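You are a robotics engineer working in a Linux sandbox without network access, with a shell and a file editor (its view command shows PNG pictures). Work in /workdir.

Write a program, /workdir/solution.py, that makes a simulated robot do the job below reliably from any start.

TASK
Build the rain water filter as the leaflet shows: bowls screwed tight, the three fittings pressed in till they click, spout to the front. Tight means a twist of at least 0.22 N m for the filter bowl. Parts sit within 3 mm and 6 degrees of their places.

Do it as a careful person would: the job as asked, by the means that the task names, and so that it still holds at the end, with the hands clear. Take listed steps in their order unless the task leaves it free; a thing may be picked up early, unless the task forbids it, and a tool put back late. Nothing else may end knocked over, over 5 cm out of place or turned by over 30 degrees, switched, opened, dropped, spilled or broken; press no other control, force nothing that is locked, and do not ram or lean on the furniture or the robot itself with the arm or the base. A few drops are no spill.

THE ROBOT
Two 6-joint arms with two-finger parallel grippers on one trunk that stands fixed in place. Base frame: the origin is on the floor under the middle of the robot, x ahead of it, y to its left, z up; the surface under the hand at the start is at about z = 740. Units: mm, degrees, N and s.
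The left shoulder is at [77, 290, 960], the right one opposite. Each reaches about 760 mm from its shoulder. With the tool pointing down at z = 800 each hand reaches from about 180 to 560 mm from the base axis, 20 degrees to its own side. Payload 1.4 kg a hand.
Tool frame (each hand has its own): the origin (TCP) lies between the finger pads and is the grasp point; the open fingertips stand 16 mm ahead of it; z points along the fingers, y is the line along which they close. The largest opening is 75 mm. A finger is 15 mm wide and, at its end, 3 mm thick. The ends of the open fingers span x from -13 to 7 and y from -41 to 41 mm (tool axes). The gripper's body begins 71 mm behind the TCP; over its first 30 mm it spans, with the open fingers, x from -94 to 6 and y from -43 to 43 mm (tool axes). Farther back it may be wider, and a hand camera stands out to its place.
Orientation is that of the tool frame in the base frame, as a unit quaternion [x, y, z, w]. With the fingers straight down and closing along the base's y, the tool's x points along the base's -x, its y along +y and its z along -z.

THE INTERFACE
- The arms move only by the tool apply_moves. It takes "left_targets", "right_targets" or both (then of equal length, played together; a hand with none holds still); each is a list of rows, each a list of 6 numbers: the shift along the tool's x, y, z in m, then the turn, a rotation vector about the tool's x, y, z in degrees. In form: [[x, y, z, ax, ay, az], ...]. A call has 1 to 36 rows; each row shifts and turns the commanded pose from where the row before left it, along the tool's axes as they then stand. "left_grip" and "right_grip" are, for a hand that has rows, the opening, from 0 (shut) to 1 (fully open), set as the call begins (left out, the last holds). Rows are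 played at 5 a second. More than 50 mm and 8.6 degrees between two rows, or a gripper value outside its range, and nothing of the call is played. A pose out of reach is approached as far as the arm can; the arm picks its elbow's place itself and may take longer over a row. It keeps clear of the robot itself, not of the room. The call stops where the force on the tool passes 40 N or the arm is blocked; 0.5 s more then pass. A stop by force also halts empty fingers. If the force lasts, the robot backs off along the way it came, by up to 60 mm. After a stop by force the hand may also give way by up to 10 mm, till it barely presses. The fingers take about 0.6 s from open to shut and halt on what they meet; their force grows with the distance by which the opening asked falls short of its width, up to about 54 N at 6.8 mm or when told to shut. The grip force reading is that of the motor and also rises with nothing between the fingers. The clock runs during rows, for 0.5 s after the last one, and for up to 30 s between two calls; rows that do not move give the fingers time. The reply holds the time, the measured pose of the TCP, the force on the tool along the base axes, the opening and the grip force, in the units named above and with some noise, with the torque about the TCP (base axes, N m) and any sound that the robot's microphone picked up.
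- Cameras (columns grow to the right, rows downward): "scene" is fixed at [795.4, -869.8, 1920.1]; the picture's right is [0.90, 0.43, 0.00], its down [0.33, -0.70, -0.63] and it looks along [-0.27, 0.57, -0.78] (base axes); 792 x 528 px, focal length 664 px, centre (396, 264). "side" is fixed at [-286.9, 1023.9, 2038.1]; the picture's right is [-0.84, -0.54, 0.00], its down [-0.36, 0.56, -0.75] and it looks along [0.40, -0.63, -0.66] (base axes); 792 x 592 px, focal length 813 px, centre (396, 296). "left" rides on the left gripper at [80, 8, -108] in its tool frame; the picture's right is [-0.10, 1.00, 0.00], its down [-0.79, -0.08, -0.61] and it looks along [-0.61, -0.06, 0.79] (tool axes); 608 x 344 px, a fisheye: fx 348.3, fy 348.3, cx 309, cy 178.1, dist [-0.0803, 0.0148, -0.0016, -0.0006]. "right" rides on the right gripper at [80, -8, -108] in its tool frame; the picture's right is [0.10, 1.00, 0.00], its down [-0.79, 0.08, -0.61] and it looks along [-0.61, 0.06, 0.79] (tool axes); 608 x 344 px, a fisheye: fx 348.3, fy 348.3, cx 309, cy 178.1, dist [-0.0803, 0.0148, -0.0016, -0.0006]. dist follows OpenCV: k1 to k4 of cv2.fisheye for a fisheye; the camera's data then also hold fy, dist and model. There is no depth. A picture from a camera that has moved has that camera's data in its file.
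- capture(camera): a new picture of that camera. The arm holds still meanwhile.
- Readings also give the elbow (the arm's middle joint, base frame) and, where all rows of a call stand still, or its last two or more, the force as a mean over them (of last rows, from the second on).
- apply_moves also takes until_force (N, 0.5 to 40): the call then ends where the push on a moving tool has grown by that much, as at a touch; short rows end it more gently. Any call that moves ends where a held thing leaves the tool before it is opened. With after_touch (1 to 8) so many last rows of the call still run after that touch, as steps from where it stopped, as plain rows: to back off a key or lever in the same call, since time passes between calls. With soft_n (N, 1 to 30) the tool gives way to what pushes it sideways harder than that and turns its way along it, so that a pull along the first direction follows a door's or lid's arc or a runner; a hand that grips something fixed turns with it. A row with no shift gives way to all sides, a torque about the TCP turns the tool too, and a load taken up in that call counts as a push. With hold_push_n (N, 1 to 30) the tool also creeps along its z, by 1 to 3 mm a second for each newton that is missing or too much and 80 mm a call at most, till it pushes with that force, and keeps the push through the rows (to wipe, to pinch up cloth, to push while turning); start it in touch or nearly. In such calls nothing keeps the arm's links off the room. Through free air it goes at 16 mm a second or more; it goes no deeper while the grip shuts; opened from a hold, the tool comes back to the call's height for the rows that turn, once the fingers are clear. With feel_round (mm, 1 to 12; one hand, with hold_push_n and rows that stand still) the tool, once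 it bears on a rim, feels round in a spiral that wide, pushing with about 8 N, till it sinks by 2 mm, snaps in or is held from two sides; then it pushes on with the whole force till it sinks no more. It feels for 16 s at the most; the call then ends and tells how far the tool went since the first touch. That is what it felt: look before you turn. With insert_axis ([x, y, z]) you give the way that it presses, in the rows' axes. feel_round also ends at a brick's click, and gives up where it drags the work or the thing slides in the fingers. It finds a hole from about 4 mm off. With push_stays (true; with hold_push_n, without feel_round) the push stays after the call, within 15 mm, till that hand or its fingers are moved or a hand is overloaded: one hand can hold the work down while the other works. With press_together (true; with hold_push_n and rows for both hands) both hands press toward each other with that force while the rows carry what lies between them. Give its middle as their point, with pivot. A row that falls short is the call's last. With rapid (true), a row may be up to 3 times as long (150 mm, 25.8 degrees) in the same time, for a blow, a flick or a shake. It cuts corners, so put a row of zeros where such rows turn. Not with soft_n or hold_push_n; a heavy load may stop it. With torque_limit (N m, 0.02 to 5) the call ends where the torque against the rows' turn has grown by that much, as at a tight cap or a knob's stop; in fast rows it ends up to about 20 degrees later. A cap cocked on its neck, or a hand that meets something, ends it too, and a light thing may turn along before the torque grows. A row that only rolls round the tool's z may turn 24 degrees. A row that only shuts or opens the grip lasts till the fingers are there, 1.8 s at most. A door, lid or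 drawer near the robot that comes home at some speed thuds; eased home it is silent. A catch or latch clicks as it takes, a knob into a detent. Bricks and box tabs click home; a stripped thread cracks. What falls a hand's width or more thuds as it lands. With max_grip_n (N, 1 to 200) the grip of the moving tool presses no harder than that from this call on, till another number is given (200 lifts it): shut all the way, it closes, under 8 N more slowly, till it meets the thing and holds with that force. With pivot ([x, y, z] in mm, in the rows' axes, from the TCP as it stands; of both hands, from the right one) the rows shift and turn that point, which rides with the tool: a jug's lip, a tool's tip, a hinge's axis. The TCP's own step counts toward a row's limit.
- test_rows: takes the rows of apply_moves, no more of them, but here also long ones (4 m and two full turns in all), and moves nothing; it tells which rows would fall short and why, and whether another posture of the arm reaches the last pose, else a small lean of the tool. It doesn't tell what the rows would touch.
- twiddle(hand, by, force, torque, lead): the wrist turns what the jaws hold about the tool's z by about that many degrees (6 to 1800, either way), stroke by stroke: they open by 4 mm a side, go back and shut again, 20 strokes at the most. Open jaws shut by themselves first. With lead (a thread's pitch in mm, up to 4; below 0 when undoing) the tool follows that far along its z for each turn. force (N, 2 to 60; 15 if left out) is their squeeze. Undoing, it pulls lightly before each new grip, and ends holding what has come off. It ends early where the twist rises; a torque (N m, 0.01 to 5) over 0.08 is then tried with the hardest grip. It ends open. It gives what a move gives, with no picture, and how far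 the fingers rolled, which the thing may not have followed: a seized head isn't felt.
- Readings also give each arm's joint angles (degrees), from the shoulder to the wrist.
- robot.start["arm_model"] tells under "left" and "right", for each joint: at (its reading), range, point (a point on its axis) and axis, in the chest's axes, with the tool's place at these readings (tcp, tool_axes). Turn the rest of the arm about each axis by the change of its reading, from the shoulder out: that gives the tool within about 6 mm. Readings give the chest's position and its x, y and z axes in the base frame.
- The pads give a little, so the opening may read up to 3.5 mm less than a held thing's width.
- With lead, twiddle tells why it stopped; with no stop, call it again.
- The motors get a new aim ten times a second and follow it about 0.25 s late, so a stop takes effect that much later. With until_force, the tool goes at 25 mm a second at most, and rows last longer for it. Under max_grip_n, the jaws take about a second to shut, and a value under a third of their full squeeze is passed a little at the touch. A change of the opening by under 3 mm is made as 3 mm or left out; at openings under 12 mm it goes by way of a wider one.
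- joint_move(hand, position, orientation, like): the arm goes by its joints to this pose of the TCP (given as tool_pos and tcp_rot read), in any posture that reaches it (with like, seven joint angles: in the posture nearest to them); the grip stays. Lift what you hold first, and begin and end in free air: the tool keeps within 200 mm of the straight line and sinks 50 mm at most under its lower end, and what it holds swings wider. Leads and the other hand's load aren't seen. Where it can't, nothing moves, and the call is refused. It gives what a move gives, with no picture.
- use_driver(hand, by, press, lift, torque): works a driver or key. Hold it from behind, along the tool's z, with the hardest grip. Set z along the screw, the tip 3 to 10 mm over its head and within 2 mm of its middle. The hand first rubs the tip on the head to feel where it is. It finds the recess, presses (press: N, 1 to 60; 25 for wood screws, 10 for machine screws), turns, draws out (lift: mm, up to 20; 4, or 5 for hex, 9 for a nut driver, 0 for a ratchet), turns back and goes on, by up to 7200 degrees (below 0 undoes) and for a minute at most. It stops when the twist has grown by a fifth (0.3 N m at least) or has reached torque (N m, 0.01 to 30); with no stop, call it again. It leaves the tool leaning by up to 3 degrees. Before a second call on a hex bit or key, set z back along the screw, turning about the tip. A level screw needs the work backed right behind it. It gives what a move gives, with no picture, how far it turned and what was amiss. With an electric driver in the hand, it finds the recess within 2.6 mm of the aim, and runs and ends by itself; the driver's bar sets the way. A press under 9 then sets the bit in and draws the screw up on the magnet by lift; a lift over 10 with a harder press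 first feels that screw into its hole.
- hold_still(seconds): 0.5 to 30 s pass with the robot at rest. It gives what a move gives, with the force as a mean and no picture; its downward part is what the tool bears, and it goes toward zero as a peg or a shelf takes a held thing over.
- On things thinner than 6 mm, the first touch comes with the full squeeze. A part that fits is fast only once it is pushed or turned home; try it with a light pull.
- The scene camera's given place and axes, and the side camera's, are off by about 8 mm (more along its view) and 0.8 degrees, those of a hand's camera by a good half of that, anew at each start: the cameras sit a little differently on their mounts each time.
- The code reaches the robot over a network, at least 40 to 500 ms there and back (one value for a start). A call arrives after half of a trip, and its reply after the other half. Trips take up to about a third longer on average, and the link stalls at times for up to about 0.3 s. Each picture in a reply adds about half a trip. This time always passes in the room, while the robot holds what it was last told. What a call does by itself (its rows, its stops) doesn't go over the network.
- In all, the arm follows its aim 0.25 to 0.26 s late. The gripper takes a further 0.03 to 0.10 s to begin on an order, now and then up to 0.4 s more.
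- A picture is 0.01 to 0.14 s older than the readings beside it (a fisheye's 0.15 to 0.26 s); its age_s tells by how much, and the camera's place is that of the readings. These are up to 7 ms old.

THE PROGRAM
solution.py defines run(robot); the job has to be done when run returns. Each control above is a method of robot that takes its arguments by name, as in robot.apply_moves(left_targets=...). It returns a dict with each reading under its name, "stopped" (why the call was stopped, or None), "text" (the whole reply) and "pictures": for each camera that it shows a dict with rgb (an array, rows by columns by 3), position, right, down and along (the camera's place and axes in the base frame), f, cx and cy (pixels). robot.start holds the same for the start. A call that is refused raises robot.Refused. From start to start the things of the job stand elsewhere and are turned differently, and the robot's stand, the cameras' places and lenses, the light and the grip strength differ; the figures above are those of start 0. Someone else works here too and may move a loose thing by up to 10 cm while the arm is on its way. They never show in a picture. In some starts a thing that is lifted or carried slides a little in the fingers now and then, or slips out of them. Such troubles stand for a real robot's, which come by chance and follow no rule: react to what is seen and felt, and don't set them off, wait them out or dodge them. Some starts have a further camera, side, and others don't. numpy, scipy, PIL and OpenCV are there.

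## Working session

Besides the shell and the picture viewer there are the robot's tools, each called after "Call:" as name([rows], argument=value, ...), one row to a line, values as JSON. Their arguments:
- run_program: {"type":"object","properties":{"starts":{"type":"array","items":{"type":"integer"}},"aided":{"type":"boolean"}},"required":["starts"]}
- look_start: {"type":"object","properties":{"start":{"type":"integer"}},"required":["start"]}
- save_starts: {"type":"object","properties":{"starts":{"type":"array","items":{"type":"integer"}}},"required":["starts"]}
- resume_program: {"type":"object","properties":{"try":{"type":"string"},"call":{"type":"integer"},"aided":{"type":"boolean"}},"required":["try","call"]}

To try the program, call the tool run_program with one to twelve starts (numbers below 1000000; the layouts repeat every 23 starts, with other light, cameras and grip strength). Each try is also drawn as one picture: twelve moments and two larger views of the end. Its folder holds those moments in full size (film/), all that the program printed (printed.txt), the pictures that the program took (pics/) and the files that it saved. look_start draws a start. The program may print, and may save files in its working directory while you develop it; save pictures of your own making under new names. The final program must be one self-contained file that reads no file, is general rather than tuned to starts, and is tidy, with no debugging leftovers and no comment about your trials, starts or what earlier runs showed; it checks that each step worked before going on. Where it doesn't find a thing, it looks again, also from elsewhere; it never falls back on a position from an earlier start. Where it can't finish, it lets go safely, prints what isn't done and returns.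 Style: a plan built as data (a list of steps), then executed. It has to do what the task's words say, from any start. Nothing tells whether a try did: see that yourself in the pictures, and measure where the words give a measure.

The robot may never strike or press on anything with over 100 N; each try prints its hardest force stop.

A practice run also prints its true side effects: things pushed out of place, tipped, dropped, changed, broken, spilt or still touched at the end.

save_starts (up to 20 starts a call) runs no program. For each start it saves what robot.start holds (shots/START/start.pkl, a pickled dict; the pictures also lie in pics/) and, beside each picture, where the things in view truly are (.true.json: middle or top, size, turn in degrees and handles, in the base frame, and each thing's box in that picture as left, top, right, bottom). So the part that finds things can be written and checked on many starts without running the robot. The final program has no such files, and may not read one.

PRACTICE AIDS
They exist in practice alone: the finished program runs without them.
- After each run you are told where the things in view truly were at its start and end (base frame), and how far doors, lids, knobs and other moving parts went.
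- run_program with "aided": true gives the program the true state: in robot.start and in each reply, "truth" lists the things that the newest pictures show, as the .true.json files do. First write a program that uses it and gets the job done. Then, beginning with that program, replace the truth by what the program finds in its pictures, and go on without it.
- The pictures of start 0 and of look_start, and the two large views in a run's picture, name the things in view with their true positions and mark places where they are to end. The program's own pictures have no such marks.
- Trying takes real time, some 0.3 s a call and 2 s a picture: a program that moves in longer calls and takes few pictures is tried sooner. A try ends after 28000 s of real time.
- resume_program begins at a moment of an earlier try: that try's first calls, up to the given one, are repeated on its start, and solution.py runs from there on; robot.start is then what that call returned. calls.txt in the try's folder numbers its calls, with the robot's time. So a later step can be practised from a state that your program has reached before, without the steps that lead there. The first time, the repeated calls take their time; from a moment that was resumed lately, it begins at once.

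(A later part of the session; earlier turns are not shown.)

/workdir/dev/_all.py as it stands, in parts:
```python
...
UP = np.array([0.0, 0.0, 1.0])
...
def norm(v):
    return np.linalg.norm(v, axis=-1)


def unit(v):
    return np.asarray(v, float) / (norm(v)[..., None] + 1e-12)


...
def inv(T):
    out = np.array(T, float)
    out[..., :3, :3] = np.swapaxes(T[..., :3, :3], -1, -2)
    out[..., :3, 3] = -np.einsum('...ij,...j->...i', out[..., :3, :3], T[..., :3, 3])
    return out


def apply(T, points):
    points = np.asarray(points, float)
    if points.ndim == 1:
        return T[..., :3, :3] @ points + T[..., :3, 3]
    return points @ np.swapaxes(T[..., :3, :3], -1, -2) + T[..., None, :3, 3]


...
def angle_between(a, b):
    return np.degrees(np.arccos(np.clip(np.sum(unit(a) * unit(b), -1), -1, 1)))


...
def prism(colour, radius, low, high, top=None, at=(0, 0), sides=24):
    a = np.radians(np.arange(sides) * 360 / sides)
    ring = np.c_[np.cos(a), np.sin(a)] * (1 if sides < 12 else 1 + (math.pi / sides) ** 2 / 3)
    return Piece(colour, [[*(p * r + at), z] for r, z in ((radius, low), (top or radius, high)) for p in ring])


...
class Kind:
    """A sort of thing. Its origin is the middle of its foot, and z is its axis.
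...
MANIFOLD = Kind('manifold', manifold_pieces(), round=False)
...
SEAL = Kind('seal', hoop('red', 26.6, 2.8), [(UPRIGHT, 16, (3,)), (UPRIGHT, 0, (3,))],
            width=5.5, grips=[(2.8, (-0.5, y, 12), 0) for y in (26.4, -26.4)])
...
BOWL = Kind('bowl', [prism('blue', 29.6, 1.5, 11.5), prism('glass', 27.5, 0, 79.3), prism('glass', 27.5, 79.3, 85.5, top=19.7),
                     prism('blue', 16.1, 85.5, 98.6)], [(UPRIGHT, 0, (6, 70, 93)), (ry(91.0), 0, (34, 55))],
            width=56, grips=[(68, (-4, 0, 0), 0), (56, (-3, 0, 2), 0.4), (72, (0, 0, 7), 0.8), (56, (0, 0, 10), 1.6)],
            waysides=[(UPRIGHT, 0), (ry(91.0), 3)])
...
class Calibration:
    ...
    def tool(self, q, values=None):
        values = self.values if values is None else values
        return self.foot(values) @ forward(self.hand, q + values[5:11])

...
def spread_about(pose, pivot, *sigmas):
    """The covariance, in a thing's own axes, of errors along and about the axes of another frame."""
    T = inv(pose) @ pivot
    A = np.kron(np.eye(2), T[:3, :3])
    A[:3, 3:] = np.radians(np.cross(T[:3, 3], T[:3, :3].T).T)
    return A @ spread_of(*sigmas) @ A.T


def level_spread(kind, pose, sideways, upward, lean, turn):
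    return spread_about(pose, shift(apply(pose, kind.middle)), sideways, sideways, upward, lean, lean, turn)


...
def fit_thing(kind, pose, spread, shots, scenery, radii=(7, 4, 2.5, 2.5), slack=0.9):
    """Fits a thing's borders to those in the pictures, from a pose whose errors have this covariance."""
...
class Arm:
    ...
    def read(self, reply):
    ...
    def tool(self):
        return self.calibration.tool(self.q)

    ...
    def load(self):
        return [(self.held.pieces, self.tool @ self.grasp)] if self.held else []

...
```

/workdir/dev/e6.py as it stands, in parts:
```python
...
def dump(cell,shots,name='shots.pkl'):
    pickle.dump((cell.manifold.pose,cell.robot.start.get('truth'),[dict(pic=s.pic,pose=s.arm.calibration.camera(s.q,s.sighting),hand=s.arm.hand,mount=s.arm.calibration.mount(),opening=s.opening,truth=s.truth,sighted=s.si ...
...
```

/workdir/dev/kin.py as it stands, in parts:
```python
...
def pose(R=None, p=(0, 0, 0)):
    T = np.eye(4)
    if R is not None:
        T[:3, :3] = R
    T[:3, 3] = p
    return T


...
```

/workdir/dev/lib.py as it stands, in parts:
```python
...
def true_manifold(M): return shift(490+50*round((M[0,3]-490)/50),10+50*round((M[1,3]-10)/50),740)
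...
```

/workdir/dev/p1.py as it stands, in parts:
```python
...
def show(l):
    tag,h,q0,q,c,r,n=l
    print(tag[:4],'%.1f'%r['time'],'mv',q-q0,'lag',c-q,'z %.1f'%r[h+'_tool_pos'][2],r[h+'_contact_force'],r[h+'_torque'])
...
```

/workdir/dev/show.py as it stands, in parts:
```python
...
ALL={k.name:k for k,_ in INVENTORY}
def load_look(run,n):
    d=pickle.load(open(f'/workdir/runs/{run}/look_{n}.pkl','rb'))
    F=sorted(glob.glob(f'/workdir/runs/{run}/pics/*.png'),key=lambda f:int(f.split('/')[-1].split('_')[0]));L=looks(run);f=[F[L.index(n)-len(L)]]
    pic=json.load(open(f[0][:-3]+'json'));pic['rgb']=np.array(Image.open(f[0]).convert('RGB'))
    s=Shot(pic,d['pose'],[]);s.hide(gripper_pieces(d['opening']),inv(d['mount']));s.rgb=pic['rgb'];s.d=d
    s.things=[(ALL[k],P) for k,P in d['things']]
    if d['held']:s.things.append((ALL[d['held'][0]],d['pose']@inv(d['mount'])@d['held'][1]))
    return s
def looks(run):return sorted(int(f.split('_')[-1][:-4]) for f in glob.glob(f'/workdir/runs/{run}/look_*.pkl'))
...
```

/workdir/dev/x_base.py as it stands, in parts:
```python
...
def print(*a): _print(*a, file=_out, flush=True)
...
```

View /workdir/v/a.png

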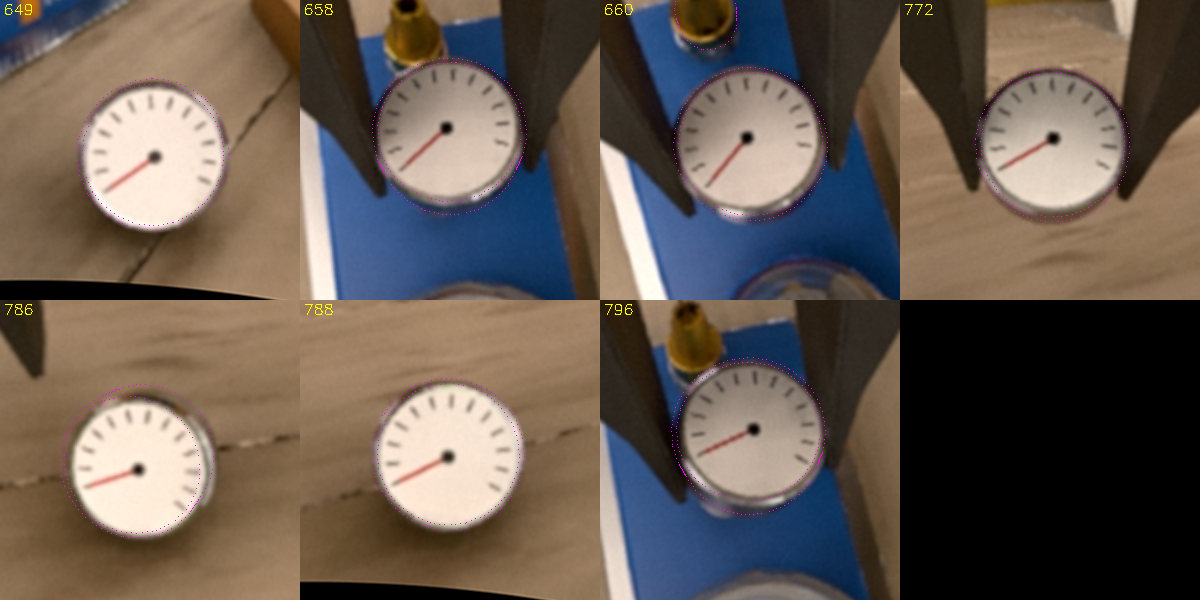

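```bash
cd /workdir; export OMP_NUM_THREADS=1; cat > dev/t33.py <<'E'
import sys;sys.argv=['x'];__name__='x'
exec(open('/workdir/dev/show.py').read())
NAMES={'seal':'rubber seal','bowl':'filter bowl','gauge':'pressure gauge','spout':'outlet spout'}
import collections
R=collections.defaultdict(list)
for f in sorted(glob.glob('/workdir/runs/*/out.txt')):
    run=f.split('/')[-2]
    if run<'019':continue
    prev=''
    for l in open(f):
        if 'inhand' in l and 'inhand' not in prev:
            n=int(l.split()[0]);s=load_look(run,n);d=s.d;k=ALL[d['held'][0]];tool=d['pose']@inv(d['mount']);P=tool@d['held'][1];M=d['M'];back=M@inv(true_manifold(M))
            T=[t for t in d['truth'] if t['name']==NAMES.get(k.name,k.name)]
            if not T:continue
            t=min(T,key=lambda t:norm(apply(back,t['centre'])-apply(P,k.middle)));c=apply(back,t['centre'])
            sc=[(MANIFOLD.pieces,M)]+[(kk.pieces,p) for kk,p in s.things[:-1]];roll=5 if k is SEAL else 1
            F=[fit_thing(k,P,spread_about(P,tool,far,.4,far,roll,turn,roll),[s],sc,r,slack=.2) for far,turn,r in((1.3,2,(3,2,1.5)),(4,8,(9,6,4,2.5,1.5)))]
            e=[np.r_[(c-apply(p,k.middle))@tool[:3,:3],angle_between(p[:3,2],UP)-t['tilt']] for p in(P,F[0].pose,F[1].pose)]
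            R[k.name if 'cartr' not in k.name else 'cartridge'].append((run,n,'None' not in l,np.array(e),F[0].share,F[1].share,angle_between(apply(P,k.middle)-s.pose[:3,3],-P[:3,2])))
        prev=l
pickle.dump(dict(R),open('/tmp/inhand.pkl','wb'))
for k,L in R.items():
    for sighted in (True,False):
        E=np.array([e for _,_,s,e,*_ in L if s==sighted and np.abs(e[0,:3]).max()<9])
        if len(E):print(k,sighted,len(E),' '.join('%s±%s'%(str(np.round(E[:,i,:3].mean(0),1)),str(np.round(E[:,i,:3].std(0),1))) for i in range(3)),'tilt',np.sqrt((E[:,:,3]**2).mean(0)).round(1))
E
python3 dev/t33.py
```

```text
seal True 23 [ 0.1 -0.4  1.6]±[1.1 0.9 0.9] [-0.4 -0.4  1.9]±[0.5 1.  0.7] [-0.5 -0.4  2. ]±[0.6 1.1 0.7] tilt [1.3 0.6 0.7]
seal False 7 [-1.1 -0.4  1.2]±[1.2 0.8 0.6] [-0.8 -0.4  1.5]±[1.  0.9 0.4] [-0.7 -0.4  1.3]±[1.  0.9 0.6] tilt [0.6 0.8 1. ]
cartridge True 24 [-0.3  0.4  0.5]±[1.  0.5 1. ] [0.2 0.4 0.1]±[0.5 0.5 0.8] [0.2 0.4 0. ]±[1.  0.6 2.2] tilt [0.5 0.7 2.1]
cartridge False 6 [1.2 0.7 0.7]±[1.2 0.9 0.9] [2.2 0.7 0.3]±[1.  0.9 0.7] [2.3 0.7 0.1]±[0.9 0.9 0.6] tilt [0.3 0.4 0.4]
bowl True 10 [-1.3  0.3  0.5]±[0.9 0.6 0.8] [-1.4  0.4  0.3]±[0.3 0.7 1. ] [-0.9  0.4 -0.9]±[1.  0.6 2.5] tilt [0.3 0.9 1.3]
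bowl False 23 [ 0.1 -0.2 -0.2]±[2.7 1.4 2.3] [-0.2 -0.2  0.1]±[2.2 1.5 2.1] [-0.4 -0.2  0.8]±[2.1 1.5 1.9] tilt [0.9 1.  1.7]
hose tail True 9 [ 0.2 -0.1  1.1]±[0.7 0.5 1.2] [-0.4 -0.1  0.9]±[0.7 0.5 0.7] [-0.7 -0.1  1.2]±[0.6 0.4 0.4] tilt [0.9 0.9 2.2]
hose tail False 3 [ 0.2 -0.9 -0.2]±[2.1 0.9 2.3] [-0.3 -0.8  0.1]±[1.9 1.  2.5] [-0.9 -0.8  1.1]±[2.3 1.  3. ] tilt [0.7 1.4 2.4]
gauge True 4 [-0.5 -0.2  0.7]±[1.4 0.6 0.7] [-0.2 -0.1  1.5]±[0.5 0.6 0.8] [-1.5 -0.   4.3]±[1.2 0.6 2.4] tilt [1.1 0.7 2.4]
gauge False 10 [-0.2 -0.7  1. ]±[1.6 0.9 1.5] [-0.1 -0.8  0.8]±[2.  0.9 1. ] [ 0.5 -0.7  0.9]±[3.3 0.9 1.6] tilt [4.8 4.8 6. ]
spout True 2 [1.  1.1 0.5]±[0.1 0.7 0.8] [0.3 0.6 0.4]±[0.5 0.3 0. ] [ 0.5  0.6 -0.2]±[1.1 0.4 1.7] tilt [0.9 0.9 0.8]
spout False 5 [1.4 0.1 0.2]±[4.4 0.8 1.6] [ 1.8  0.2 -0.1]±[3.8 1.1 1.6] [ 1.4  0.1 -0.1]±[2.9 0.9 2.5] tilt [0.8 0.8 5.4]
```

```bash
cd /workdir; export OMP_NUM_THREADS=1; cat > dev/t34.py <<'E'
import sys;ARG=sys.argv[1:];sys.argv=['x'];__name__='x'
exec(open('/workdir/dev/show.py').read())
D=[]
for run in ('019_start0','019_start2','019_start6','020_start1','020_start5','020_start8'):
    for n in looks(run)[20:]:
        d=pickle.load(open(f'/workdir/runs/{run}/look_{n}.pkl','rb'));M=d['M'];back=M@inv(true_manifold(M))
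        B=[P for k,P in d['things'] if k=='bowl']+([d['pose']@inv(d['mount'])@d['held'][1]] if d['held'] and d['held'][0]=='bowl' else [])
        for P in B:
            m=apply(P,BOWL.middle);v=apply(inv(d['pose']),m);T=[t for t in d['truth'] or [] if t['name']=='filter bowl' and norm(apply(back,t['centre'])-m)<7]
            if T and norm(v)<230 and angle_between(v,(0,0,1))<28:
                s=load_look(run,n);D.append((s,P,apply(back,T[0]['centre']),[(MANIFOLD.pieces,M)]+[(k.pieces,p) for k,p in s.things if norm(p[:3,3]-P[:3,3])>.1]));size=T[0]['size']
print(len(D),size);D=D[::2]
for rg,rc,hs,rt,rh in eval(ARG[0]):
    K=Kind('bowl',[prism('blue',rc,1.5,11.5),prism('glass',rg,0,hs),prism('glass',rg,hs,85.5,top=rt),prism('blue',rh,85.5,98.6)]);E=[];A=[]
    for s,P,c,o in D:
        f=fit_thing(K,P,level_spread(K,P,2.5,1.2,1,1),[s],o);e=c-apply(f.pose,K.middle);r=unit(c-s.pose[:3,3]);h=unit(r-(r@P[:3,2])*P[:3,2]);E.append((e@h,e@P[:3,2]));A.append(f.share)
    print(rg,rc,hs,rt,rh,'away, axial',np.mean(E,0),np.std(E,0),'share %.3f p10 %.2f'%(np.mean(A),np.percentile(A,10)),flush=True)
E
python3 dev/t34.py "[(27.5,29.6,79.3,19.7,16.1),(27.9,29.6,79.3,19.7,16.1),(28.3,29.6,79.3,19.7,16.1),(27.9,30,79.3,19.7,16.1),(27.9,30,79.3,19.7,16.4),(27.9,30,80.5,21,16.1)]"; python3 dev/show.py 020_start5 bowl 62 167 182 299 312 416 429
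```

```text
93 [58.0, 58.0, 99.0]
27.5 29.6 79.3 19.7 16.1 away, axial [ 0.48 -0.38] [1.27 1.7 ] share 0.480 p10 0.32
27.9 29.6 79.3 19.7 16.1 away, axial [-0.1   0.08] [1.32 1.52] share 0.488 p10 0.31
28.3 29.6 79.3 19.7 16.1 away, axial [-0.72  0.53] [1.58 1.53] share 0.494 p10 0.32
27.9 30 79.3 19.7 16.1 away, axial [-0.17  0.06] [1.33 1.44] share 0.482 p10 0.31
27.9 30 79.3 19.7 16.4 away, axial [-0.37  0.15] [1.39 1.39] share 0.476 p10 0.33
27.9 30 80.5 21 16.1 away, axial [-0.34  0.22] [1.34 1.46] share 0.501 p10 0.33
```

View /workdir/v/a.png

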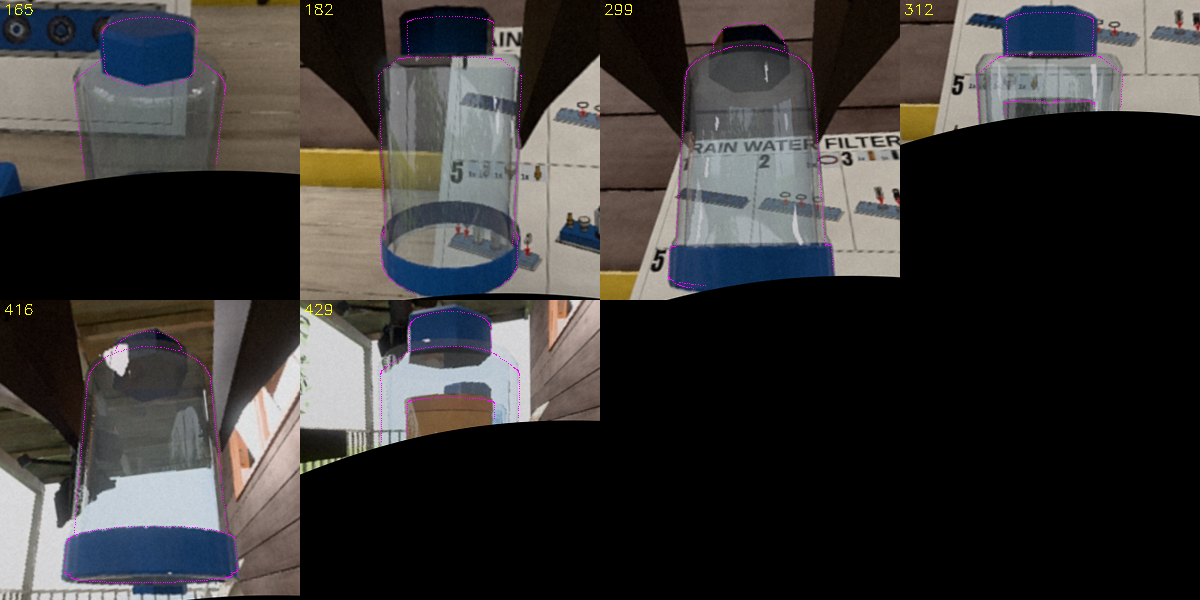

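```bash
cd /workdir; ls; wc -l src/*.py; cat mk.sh; cat resume.sh; cat dev/brief.sh
```

```text
dev
mk.sh
pics
resume.sh
runs
shots
solution.py
src
start0
v
   177 src/a_geometry.py
   157 src/b_shapes.py
   137 src/c_things.py
   344 src/d_vision.py
   155 src/dz_search.py
   154 src/e_arm.py
   256 src/f_cell.py
   208 src/g_plan.py
   535 src/h_work.py
  2123 total
#!/bin/bash
cd /workdir; cat src/*.py dev/x_base.py "$@" > solution.py; python3 -m py_compile solution.py && rm -rf __pycache__
#!/bin/bash
# resume.sh RUN CALL [dev files]
cd /workdir; r=$1; c=$2; shift; shift
python3 -c "
import base64,zlib
print('STATE=%r;CALL=$c'%base64.b64encode(zlib.compress(open('runs/$r/state_$c.pkl','rb').read())).decode())" > /tmp/state.py
./mk.sh /tmp/state.py dev/x_log.py "$@"
#!/bin/bash
# brief.sh RUNPREFIX
for d in $(ls -d /workdir/runs/$1_* | sort -t t -k3 -n); do echo "--- $(basename $d)"; grep -E "Trouble|TEXT|OFF|SEEK|STOP|found|END|Not done|MAKESHIFT|Error|Abort|settle|heard: [^s]" $d/out.txt | grep -v "^Trouble: the .* arm was stopped" | sed 's/; the commanded pose is now the measured one//' | cut -c1-170 | head -${2:-24}; done
```

```bash
cd /workdir; cat src/a_geometry.py src/b_shapes.py src/c_things.py
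```

```text
"""Builds the rain water filter: seals, cartridges, bowls, then the three fittings.

Lengths are in mm and angles in degrees. A pose is a 4 x 4 matrix; most helpers also take stacks of them.
"""
import contextlib
import functools
import itertools
import math
from dataclasses import dataclass

import cv2
import numpy as np
from scipy.spatial import ConvexHull
from scipy.spatial.transform import Rotation

TABLE = 740.0
UP = np.array([0.0, 0.0, 1.0])


class Trouble(Exception):
    """A step did not work out; it may be tried again."""


# ---------------------------------------------------------------- geometry

def norm(v):
    return np.linalg.norm(v, axis=-1)


def unit(v):
    return np.asarray(v, float) / (norm(v)[..., None] + 1e-12)


def wrap(angle):
    return (angle + 180) % 360 - 180


def shift(x, y=None, z=None):
    p = np.asarray(x, float) if y is None else np.stack(np.broadcast_arrays(x, y, z), -1)
    T = np.tile(np.eye(4), p.shape[:-1] + (1, 1))
    T[..., :3, 3] = p
    return T


def turn(axis, angle):
    a = np.radians(angle)
    i, j = (axis + 1) % 3, (axis + 2) % 3
    T = np.tile(np.eye(4), a.shape + (1, 1))
    T[..., i, i] = T[..., j, j] = np.cos(a)
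    T[..., j, i] = np.sin(a)
    T[..., i, j] = -np.sin(a)
    return T


def rx(angle):
    return turn(0, angle)


def ry(angle):
    return turn(1, angle)


def rz(angle):
    return turn(2, angle)


def inv(T):
    out = np.array(T, float)
    out[..., :3, :3] = np.swapaxes(T[..., :3, :3], -1, -2)
    out[..., :3, 3] = -np.einsum('...ij,...j->...i', out[..., :3, :3], T[..., :3, 3])
    return out


def apply(T, points):
    points = np.asarray(points, float)
    if points.ndim == 1:
        return T[..., :3, :3] @ points + T[..., :3, 3]
    return points @ np.swapaxes(T[..., :3, :3], -1, -2) + T[..., None, :3, 3]


def twist(x):
    """The pose for a shift and a rotation vector."""
    T = np.eye(4)
    T[:3, :3] = cv2.Rodrigues(np.radians(np.asarray(x[3:6], float)))[0]
    T[:3, 3] = x[:3]
    return T


def untwist(T):
    return np.r_[T[:3, 3], Rotation.from_matrix(T[:3, :3]).as_rotvec(degrees=True)]


def blend(A, B, share):
    return A @ twist(untwist(inv(A) @ B) * share)


def angle_between(a, b):
    return np.degrees(np.arccos(np.clip(np.sum(unit(a) * unit(b), -1), -1, 1)))


def heading(v):
    return np.degrees(np.arctan2(v[..., 1], v[..., 0]))


def frame(origin, z, x=(1.0, 0.0, 0.0)):
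    """The pose at origin with this z axis and its x axis as near to x as can be."""
    z = unit(z)
    y = np.cross(z, x)
    y = unit(y if norm(y) > 1e-6 else np.cross(z, (0.0, 0.6, 0.8)))
    T = shift(origin)
    T[:3, :3] = np.c_[np.cross(y, z), y, z]
    return T


def grid(*axes):
    return [a.ravel() for a in np.meshgrid(*axes, indexing='ij')]


# ---------------------------------------------------------------- kinematics

SIDE = {'left': 1.0, 'right': -1.0}
Q_LOW = np.array([-148.0, -88, 2, -88, 2, -118])
Q_HIGH = np.array([173.0, 118, 175, 88, 178, 118])
DOWN = ry(180.0)
WRIST = np.array([-44.0, 0.0, -166.3])


def links(hand, q):
    """The frames of the six joints and of the tool."""
    s = SIDE[hand]
    q = np.moveaxis(np.asarray(q, float), -1, 0)
    out = [shift(60, 300 * s, 960) @ rz(-s * q[0])]
    for move in (shift(20, 0, 0) @ ry(q[1]), shift(0, 0, 264) @ ry(q[2] - 90), shift(245, 0, 60) @ ry(q[3] - 90),
                 shift(0, 0, -74) @ rx(s * (q[4] - 90)), rz(s * q[5]), shift(WRIST) @ DOWN):
        out.append(out[-1] @ move)
    return out


def forward(hand, q):
    return links(hand, q)[-1]


def jacobian(hand, q):
    """The tool's shift (mm) and turn (rad) in the base axes for a radian of each joint."""
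    s, L = SIDE[hand], np.array(links(hand, q))
    axes = L[np.arange(6), :3, [2, 1, 1, 1, 0, 2]] * np.array([-s, 1, 1, 1, s, s])[:, None]
    return np.vstack([np.cross(axes, L[6, :3, 3] - L[:6, :3, 3]).T, axes.T])


def inverse(hand, T):
    """The joint angles for tool poses; not a number where they are out of reach."""
    s = SIDE[hand]
    w = apply(T, WRIST) - (60, 300 * s, 960)
    swing = heading(w)
    M = rz(-swing) @ T @ DOWN
    pitch = np.arctan2(M[..., 0, 2], M[..., 2, 2])
    r = norm(w[..., :2]) - 20 + 74 * np.sin(pitch)
    z = w[..., 2] + 74 * np.cos(pitch)
    upper, fore = 264.0, math.hypot(245, 60)
    c = (r * r + z * z - upper ** 2 - fore ** 2) / (2 * upper * fore)
    bend = np.arccos(np.where(np.abs(c) <= 1, c, np.nan))
    shoulder = np.degrees(np.arctan2(r, z) - np.arctan2(fore * np.sin(bend), upper + fore * np.cos(bend)))
    elbow = np.degrees(bend + math.atan2(60, 245))
    return np.stack([-s * swing, shoulder, elbow, wrap(np.degrees(pitch) + 180 - shoulder - elbow),
                     90 - s * np.degrees(np.arcsin(np.clip(M[..., 1, 2], -1, 1))),
                     s * np.degrees(np.arctan2(M[..., 1, 0], M[..., 1, 1]))], -1)


def leeway(q):
    """How far a posture is from a joint's end or the stretched elbow."""
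    room = np.minimum(np.minimum(q - Q_LOW, Q_HIGH - q).min(-1), (q[..., 2] - 25) / 2)
    return np.nan_to_num(room, nan=-99.0)


def tool_pose(point, azimuth, tilt):
    """Fingers closing level, pointing down and by tilt towards the azimuth."""
    return shift(point) @ rz(azimuth) @ ry(-np.asarray(tilt, float)) @ DOWN


# ---------------------------------------------------------------- shapes

class Piece:
    """A convex piece of a thing, with its colour."""

    def __init__(self, colour, points):
        self.colour = colour
        self.points = np.asarray(points, float)
        hull = ConvexHull(self.points)
        _, first, face = np.unique(np.round(hull.equations, 3) + 0.0, axis=0, return_index=True, return_inverse=True)
        face = face.ravel()
        self.normals, self.offsets = hull.equations[first, :3], hull.equations[first, 3]
        self.edges = np.array([(*np.delete(corners, k), face[i], face[j])
                               for i, corners in enumerate(hull.simplices)
                               for k, j in enumerate(hull.neighbors[i]) if face[i] < face[j]])
        self.middle = self.points.mean(0)
        self.radius = norm(self.points - self.middle).max()

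    def hit(self, eye, rays):
        """The distance along each ray to the piece; infinite where the ray misses it."""
        out = np.full(len(rays), np.inf)
        to = self.middle - eye
        near = np.nonzero(to @ to - (rays @ to) ** 2 < self.radius ** 2)[0]
        if len(near):
            slope = rays[near] @ self.normals.T
            t = -(self.normals @ eye + self.offsets) / np.where(np.abs(slope) < 1e-9, 1e-9, slope)
            enter = np.where(slope < 0, t, 0).max(1)
            leave = np.where(slope >= 0, t, np.inf).min(1)
            out[near] = np.where(enter < leave, enter, np.inf)
        return out

    def rim(self, eye):
        """The edges that make up the silhouette: their first ends and their spans."""
        facing = self.normals @ eye + self.offsets > 0
        e = self.edges[facing[self.edges[:, 2]] != facing[self.edges[:, 3]]]
        return self.points[e[:, 0]], self.points[e[:, 1]] - self.points[e[:, 0]]

    def outline(self, eye, spacing):
        """Evenly spaced points of the silhouette, with the way out at each."""
        start, span = self.rim(eye)
        length = norm(span)
        ends = np.cumsum(length)
        s = np.arange(spacing / 2, length.sum(), spacing)
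        k = np.searchsorted(ends, s)
        points = start[k] + span[k] * (1 - (ends[k] - s) / length[k])[:, None]
        out = unit(np.cross(span[k], points - eye))
        return points, out * np.sign(np.sum(out * (points - self.middle), 1))[:, None]

    def polygon(self, eye):
        """The silhouette's points in their order."""
        start, span = self.rim(eye)
        shares = np.linspace(0, 1, 2 + int(self.radius / norm(self.middle - eye) * 10))
        points = (start + span * shares[:, None, None]).reshape(-1, 3)
        return points[np.argsort(heading(apply(inv(frame(eye, self.middle - eye)), points)))]


def prism(colour, radius, low, high, top=None, at=(0, 0), sides=24):
    a = np.radians(np.arange(sides) * 360 / sides)
    ring = np.c_[np.cos(a), np.sin(a)] * (1 if sides < 12 else 1 + (math.pi / sides) ** 2 / 3)
    return Piece(colour, [[*(p * r + at), z] for r, z in ((radius, low), (top or radius, high)) for p in ring])


def block(colour, xs, ys, zs):
    return Piece(colour, np.transpose(grid(xs, ys, zs)))


def bar(colour, radius, a, b):
    return Piece(colour, apply(frame(a, np.subtract(b, a), (0, 1, 0)), prism(colour, radius, 0, math.dist(a, b), sides=12).points))


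def hoop(colour, radius, cord, count=18):
    section = apply(shift(radius * (1 + (math.pi / count) ** 2 / 3), 0, cord) @ ry(np.arange(0.0, 360, 45)), (1.03 * cord, 0, 0))
    return [Piece(colour, np.vstack(apply(rz(360 / count * np.array([k, k + 1])), section))) for k in range(count)]


def first_hit(scene, rays):
    """For rays from a camera and (pieces, pose in the camera) pairs: number, colour and distance of the nearest piece."""
    colours, reach = ['table'], [np.full(len(rays), 1e8)]
    for pieces, T in scene:
        eye, local = inv(T)[:3, 3], rays @ T[:3, :3]
        colours += [p.colour for p in pieces]
        reach += [p.hit(eye, local) for p in pieces]
    nearest = np.argmin(reach, 0)
    return nearest - 1, np.array(colours)[nearest], np.min(reach, 0)


class Lens:
    def __init__(self, picture):
        self.size = np.array(picture['rgb'].shape[1::-1])
        self.focal = np.array([picture['f'], picture.get('fy', picture['f'])])
        self.centre = np.array([picture['cx'], picture['cy']]) - 0.5
        self.angles = np.linspace(0, 1.4, 1500)
        if picture.get('model') == 'fisheye':
            self.radii = self.angles * np.polyval([*picture['dist'][::-1], 1], self.angles ** 2)
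        else:
            self.radii = np.tan(self.angles)

    def project(self, points):
        r = np.maximum(norm(points[..., :2]), 1e-9)
        angle = np.arctan2(r, points[..., 2])
        d = np.interp(angle, self.angles, self.radii) + np.maximum(angle - self.angles[-1], 0)
        return points[..., :2] * (d / r)[..., None] * self.focal + self.centre

    def rays(self, pixels):
        m = (np.asarray(pixels, float) - self.centre) / self.focal
        d = np.maximum(norm(m), 1e-9)
        angle = np.interp(d, self.radii, self.angles)
        return np.concatenate([m * (np.sin(angle) / d)[..., None], np.cos(angle)[..., None]], -1)

    def inside(self, pixels, border=0):
        return ((pixels >= border) & (pixels <= self.size - 1 - border)).all(-1)

    def borders(self, pieces, T, others=(), spacing=4.0):
        """The colour borders that a thing at T shows: points, normals in the picture, colours inside and outside."""
        eye = inv(T)[:3, 3]
        parts = [p.outline(eye, spacing * norm(p.middle - eye) / self.focal[0]) for p in pieces]
        owner = np.repeat(np.arange(len(parts)), [len(p[0]) for p in parts])
        points, out = (np.vstack(a) for a in zip(*parts))
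        seen, out = apply(T, points), out @ T[:3, :3].T
        pixels = self.project(seen)
        along = self.project(seen + 0.1 * np.cross(out, unit(seen))) - pixels
        normals = unit(along[:, ::-1] * (1, -1))
        normals *= np.sign(np.sum(normals * (self.project(seen + 0.1 * out) - pixels), 1))[:, None]
        keep = self.inside(pixels, 4)
        points, owner, pixels, normals = points[keep], owner[keep], pixels[keep], normals[keep]
        probes = np.vstack([pixels + d * normals for d in (-0.4, -2, 0.4, 2)])
        number, colour, _ = (a.reshape(4, -1) for a in first_hit([(pieces, T), *others], self.rays(probes)))
        keep = (number[0] == owner) & (colour[0] == colour[1]) & (colour[2] == colour[3]) & (colour[0] != colour[2])
        return points[keep], normals[keep], colour[0][keep], colour[2][keep]


def sample(image, pixels):
    u, v = np.moveaxis(pixels.astype(np.float32), -1, 0)
    return cv2.remap(image, u.copy(), v.copy(), cv2.INTER_LINEAR, borderMode=cv2.BORDER_REPLICATE)


def pick(image, pixels):
    u, v = np.moveaxis(np.clip(np.round(pixels), 0, np.array(image.shape[1::-1]) - 1).astype(int), -1, 0)
    return image[v, u]


def ramp(x, low, high):
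    return np.clip((x - low) / (high - low), 0, 1).astype(np.float32)


def stated_pose(picture):
    u, _, v = np.linalg.svd(np.transpose([picture['right'], picture['down'], picture['along']]))
    T = shift(picture['position'])
    T[:3, :3] = u @ v
    return T


def nominal_mount(hand):
    s = SIDE[hand]
    return frame((80, 8 * s, -108), (-0.606, -0.0625 * s, 0.793), (-0.1028 * s, 1, 0))


# ---------------------------------------------------------------- the things

DECK = 32.8
PORT_TOP = 45.9
NECK_TOP = DECK + 14
NECKS = (85.0, -10.0, -105.0)
PORTS = {'hose tail': 197.0, 'gauge': 150.0, 'spout': -178.0}
LABEL_OFFSET, LABEL_HEIGHT = 27.5, 18.1


def manifold_pieces():
    body = Piece('blue', [[x * (42 - a), y * (215 - b), z] for x in (1, -1) for y in (1, -1) for a, b, z in
                          ((0, 3, 2), (3, 0, 2), (0, 3, DECK - 3), (3, 0, DECK - 3), (3, 3, DECK))])
    pieces = [body, block('plate', (-52, 52), (-218, 218), (0, 2))]
    for y in PORTS.values():
        pieces += [prism('grey', 10.9, DECK - 1, PORT_TOP, at=(0, y)),
                   prism('hole', 4.9, PORT_TOP, PORT_TOP + 0.05, at=(0, y), sides=16)]
    for y, colour in zip(NECKS, ('white', 'black', 'orange')):
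        pieces += [prism('blue', 23, DECK - 1, NECK_TOP, at=(0, y)),
                   block(colour, (-42.05, -42), y + LABEL_OFFSET + np.array([-6.45, 6.45]), (9.7, 26.6))]
    return pieces


@dataclass(eq=False)
class Kind:
    """A sort of thing. Its origin is the middle of its foot, and z is its axis.

    A rest is a way of standing or lying: a turn, a height over the table, and the heights over that of the level
    slices that show it best. A grip is a height on the axis, the point of the tool that goes there, and its drawback.
    A wayside is a turn in which it may be put down on the table for a new grasp, and its drawback.
    """
    name: str
    pieces: list
    rests: list = ()
    round: bool = True
    width: float = 0.0
    grips: list = ()
    waysides: list = ((np.eye(4), 0),)

    def __post_init__(self):
        points = np.vstack([np.linspace(p.points[a], p.points[b], int(math.dist(p.points[a], p.points[b]) / 8) + 2)
                            for p in self.pieces for a, b in p.edges[:, :2]])
        self.skin = points[np.unique(np.round(points / 7), axis=0, return_index=True)[1]]
        self.corners = np.vstack([p.points for p in self.pieces])
        self.middle = (points.min(0) + points.max(0)) / 2
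        self.radius = norm(points - self.middle).max()

    def resting(self, turned, on=0.0):
        """The pose for this turn, with the middle over the origin and the lowest point at a height over the table."""
        middle = apply(turned, self.middle)
        return shift(-middle[0], -middle[1], TABLE + on - apply(turned, self.corners)[:, 2].min()) @ turned

    def tidy(self, pose):
        """The pose with its axis as in a rest, if it is close to one; a round thing is spun to a level y axis."""
        axis, middle = pose[:3, 2], apply(pose, self.middle)
        off = min((angle_between(turned[:3, 2], UP) - angle_between(axis, UP) for turned, _, _ in self.rests), key=abs)
        if abs(off) < 5 and (self.round or abs(axis[2]) < 0.5):
            pose = shift(middle) @ twist(np.r_[0, 0, 0, off * unit(np.cross(UP, axis))]) @ shift(-middle) @ pose
        return frame(pose[:3, 3], pose[:3, 2], pose[:3, 0] if abs(pose[2, 2]) > 0.999 else UP) if self.round else pose


UPRIGHT, LYING, UPSIDE_DOWN = np.eye(4), ry(90.0), ry(180.0)
HOLES = (-63.3, 0.0, 63.3)
HOLDER_TOP, STEM = 22.0, 12.0


def cartridge(name, colour):
    return Kind(name, [prism(colour, 17.6, 0, 82), prism('bore', 5.5, 82, 82.05, sides=12)],
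                [(UPRIGHT, 0, (75,)), (UPRIGHT, 0, (28,)), (LYING, 0, (18,))], width=36, grips=[(66, (-3, 0, 2), 0), (60, (0, 0, 7), 0.5)],
                waysides=[(UPRIGHT, 0), (LYING, 3)])


MANIFOLD = Kind('manifold', manifold_pieces(), round=False)
LEAFLET = Kind('leaflet', [Piece('white', [[x + d, y, z] for x, z in ((-96.5, 0), (54, 267)) for y in (-210, 210) for d in (0, 12)])],
               [(UPRIGHT, 0, (12, 40))], round=False)
SEAL_REST = Kind('seal rest', [block('wood', (-35, 35), (-135, 135), (0, 8))] +
                 [block('wood', (x - 3, x + 3), (-125, 125), (8, 16)) for x in (-12, 12)], [(UPRIGHT, 0, (6,))], round=False)
HOLDER = Kind('fittings holder', [block('wood', (-25, 25), (-95, 95), (0, HOLDER_TOP))] +
              [prism('hole', 5.2, HOLDER_TOP, HOLDER_TOP + 0.05, at=(0, y), sides=12) for y in HOLES],
              [(UPRIGHT, 0, (18,))], round=False)
SEAL = Kind('seal', hoop('red', 26.6, 2.8), [(UPRIGHT, 16, (3,)), (UPRIGHT, 0, (3,))],
            width=5.5, grips=[(2.8, (-0.5, y, 12), 0) for y in (26.4, -26.4)])
CARTRIDGES = {'white': cartridge('pleated cartridge', 'white'), 'black': cartridge('carbon cartridge', 'black'),
              'orange': cartridge('resin cartridge', 'orange')}
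BOWL = Kind('bowl', [prism('blue', 29.6, 1.5, 11.5), prism('glass', 27.5, 0, 79.3), prism('glass', 27.5, 79.3, 85.5, top=19.7),
                     prism('blue', 16.1, 85.5, 98.6)], [(UPRIGHT, 0, (6, 70, 93)), (ry(91.0), 0, (34, 55))],
            width=56, grips=[(68, (-4, 0, 0), 0), (56, (-3, 0, 2), 0.4), (72, (0, 0, 7), 0.8), (56, (0, 0, 10), 1.6)],
            waysides=[(UPRIGHT, 0), (ry(91.0), 3)])
HOSE_TAIL = Kind('hose tail', [prism('brass', 4.6, 0.4, STEM), prism('brass', 9.7, STEM, 25.6), prism('brass', 5.9, 25.6, 47.3, top=5.2)],
                 [(LYING, 0, (12,)), (UPRIGHT, 0, (24, 40))], width=20,
                 grips=[(21.5, (0, 0, 9), 0), (21.5, (0, 0, 11), 0.4)], waysides=[(LYING, 0)])
BARB = Kind("hose tail's barb", HOSE_TAIL.pieces, width=12, grips=[(35, (0, 0, 9), 0), (37, (0, 0, 9), 0.3)])
GAUGE = Kind('gauge', [prism('brass', 4.7, 0.4, STEM), prism('brass', 7.3, STEM, 25.5), prism('steel', 18, 25.5, 40),
                       prism('white', 16.8, 40, 40.05)],
             [(UPRIGHT, 0, (40,)), (UPSIDE_DOWN, 0, (18, 34)), (ry(155.0), 0, (28, 40)), (LYING, 0, (18,)), (ry(63.0), 0, (8,))],
             width=36, grips=[(33, (-1, 0, 6), 0), (31, (0, 0, 10), 0.6)], waysides=[(ry(63.0), 0), (LYING, 1)])
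SPOUT = Kind('spout', [prism('white', 4.7, 0, STEM), prism('white', 10.5, STEM, 50), bar('chrome', 4.2, (10, 0, 44), (41.7, 0, 44)),
                       bar('chrome', 4.2, (40.7, 0, 44.7), (46.2, 0, 37.5)), bar('chrome', 4.2, (46, 0, 38.5), (46.7, 0, 26.5))],
             [(UPRIGHT, HOLDER_TOP - STEM, (45,)), (UPRIGHT, 0, (40,)), (rx(90.0) @ rz(-8.0), 0, (9,)), (rx(-90.0) @ rz(8.0), 0, (9,))],
             round=False, width=21, grips=[(34, (-1, 0, 5), 0), (26, (0, 0, 9), 0.3), (23, (0, 0, 11), 0.6), (17, (0, 0, 11), 1.2)],
             waysides=[(rx(90.0) @ rz(-8.0), 0), (rx(-90.0) @ rz(8.0), 0)])
FIRM = (MANIFOLD, SEAL_REST, HOLDER)


# Each row is a section of a finger: z, its two ends in x, then how far it stands out inside and outside at these ends.
FINGER = np.array([[16, 6.7, -5.4, 0.06, 0.03, 2.85, 2.5], [-9.6, 6.4, -26.1, 0.08, 0.37, 7.4, 4],
                   [-48, 8, -63.4, 2.2, 3.6, 21.35, 10], [-60, 9.7, -92, 4, 2.1, 23.35, 20]])


def finger_sections(opening):
    """The corners of both fingers, by finger, section and corner."""
    return np.array([[[[x, side * (opening / 2 + y), z] for x, y in ((near, a), (far, b), (far, d), (near, c))]
                      for z, near, far, a, b, c, d in FINGER] for side in (1, -1)])


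def gripper_pieces(opening):
    fingers = [Piece('dark', f[k:k + 2].reshape(-1, 3)) for f in finger_sections(opening) for k in range(3)]
    half = max(opening / 2 + 27, 52)
    return fingers + [block('dark', (-93, 11), (-half, half), (-75, -57))]


@dataclass
class Seat:
    """Heights of a part's foot on the manifold: clear of all, at the rim of its hole, let go, loose, and home."""
    clear: float
    rim: float
    release: float
    loose: float
    home: float


SEATS = {SEAL: Seat(NECK_TOP + 35, NECK_TOP, NECK_TOP, DECK, DECK),
         BOWL: Seat(DECK + 102, NECK_TOP, NECK_TOP, NECK_TOP, NECK_TOP - 9.3),
         **dict.fromkeys(CARTRIDGES.values(), Seat(NECK_TOP + 30, NECK_TOP, DECK, DECK, DECK)),
         **dict.fromkeys((HOSE_TAIL, GAUGE, SPOUT), Seat(PORT_TOP + 25, PORT_TOP, PORT_TOP - 9, PORT_TOP - 9, PORT_TOP - STEM))}
```

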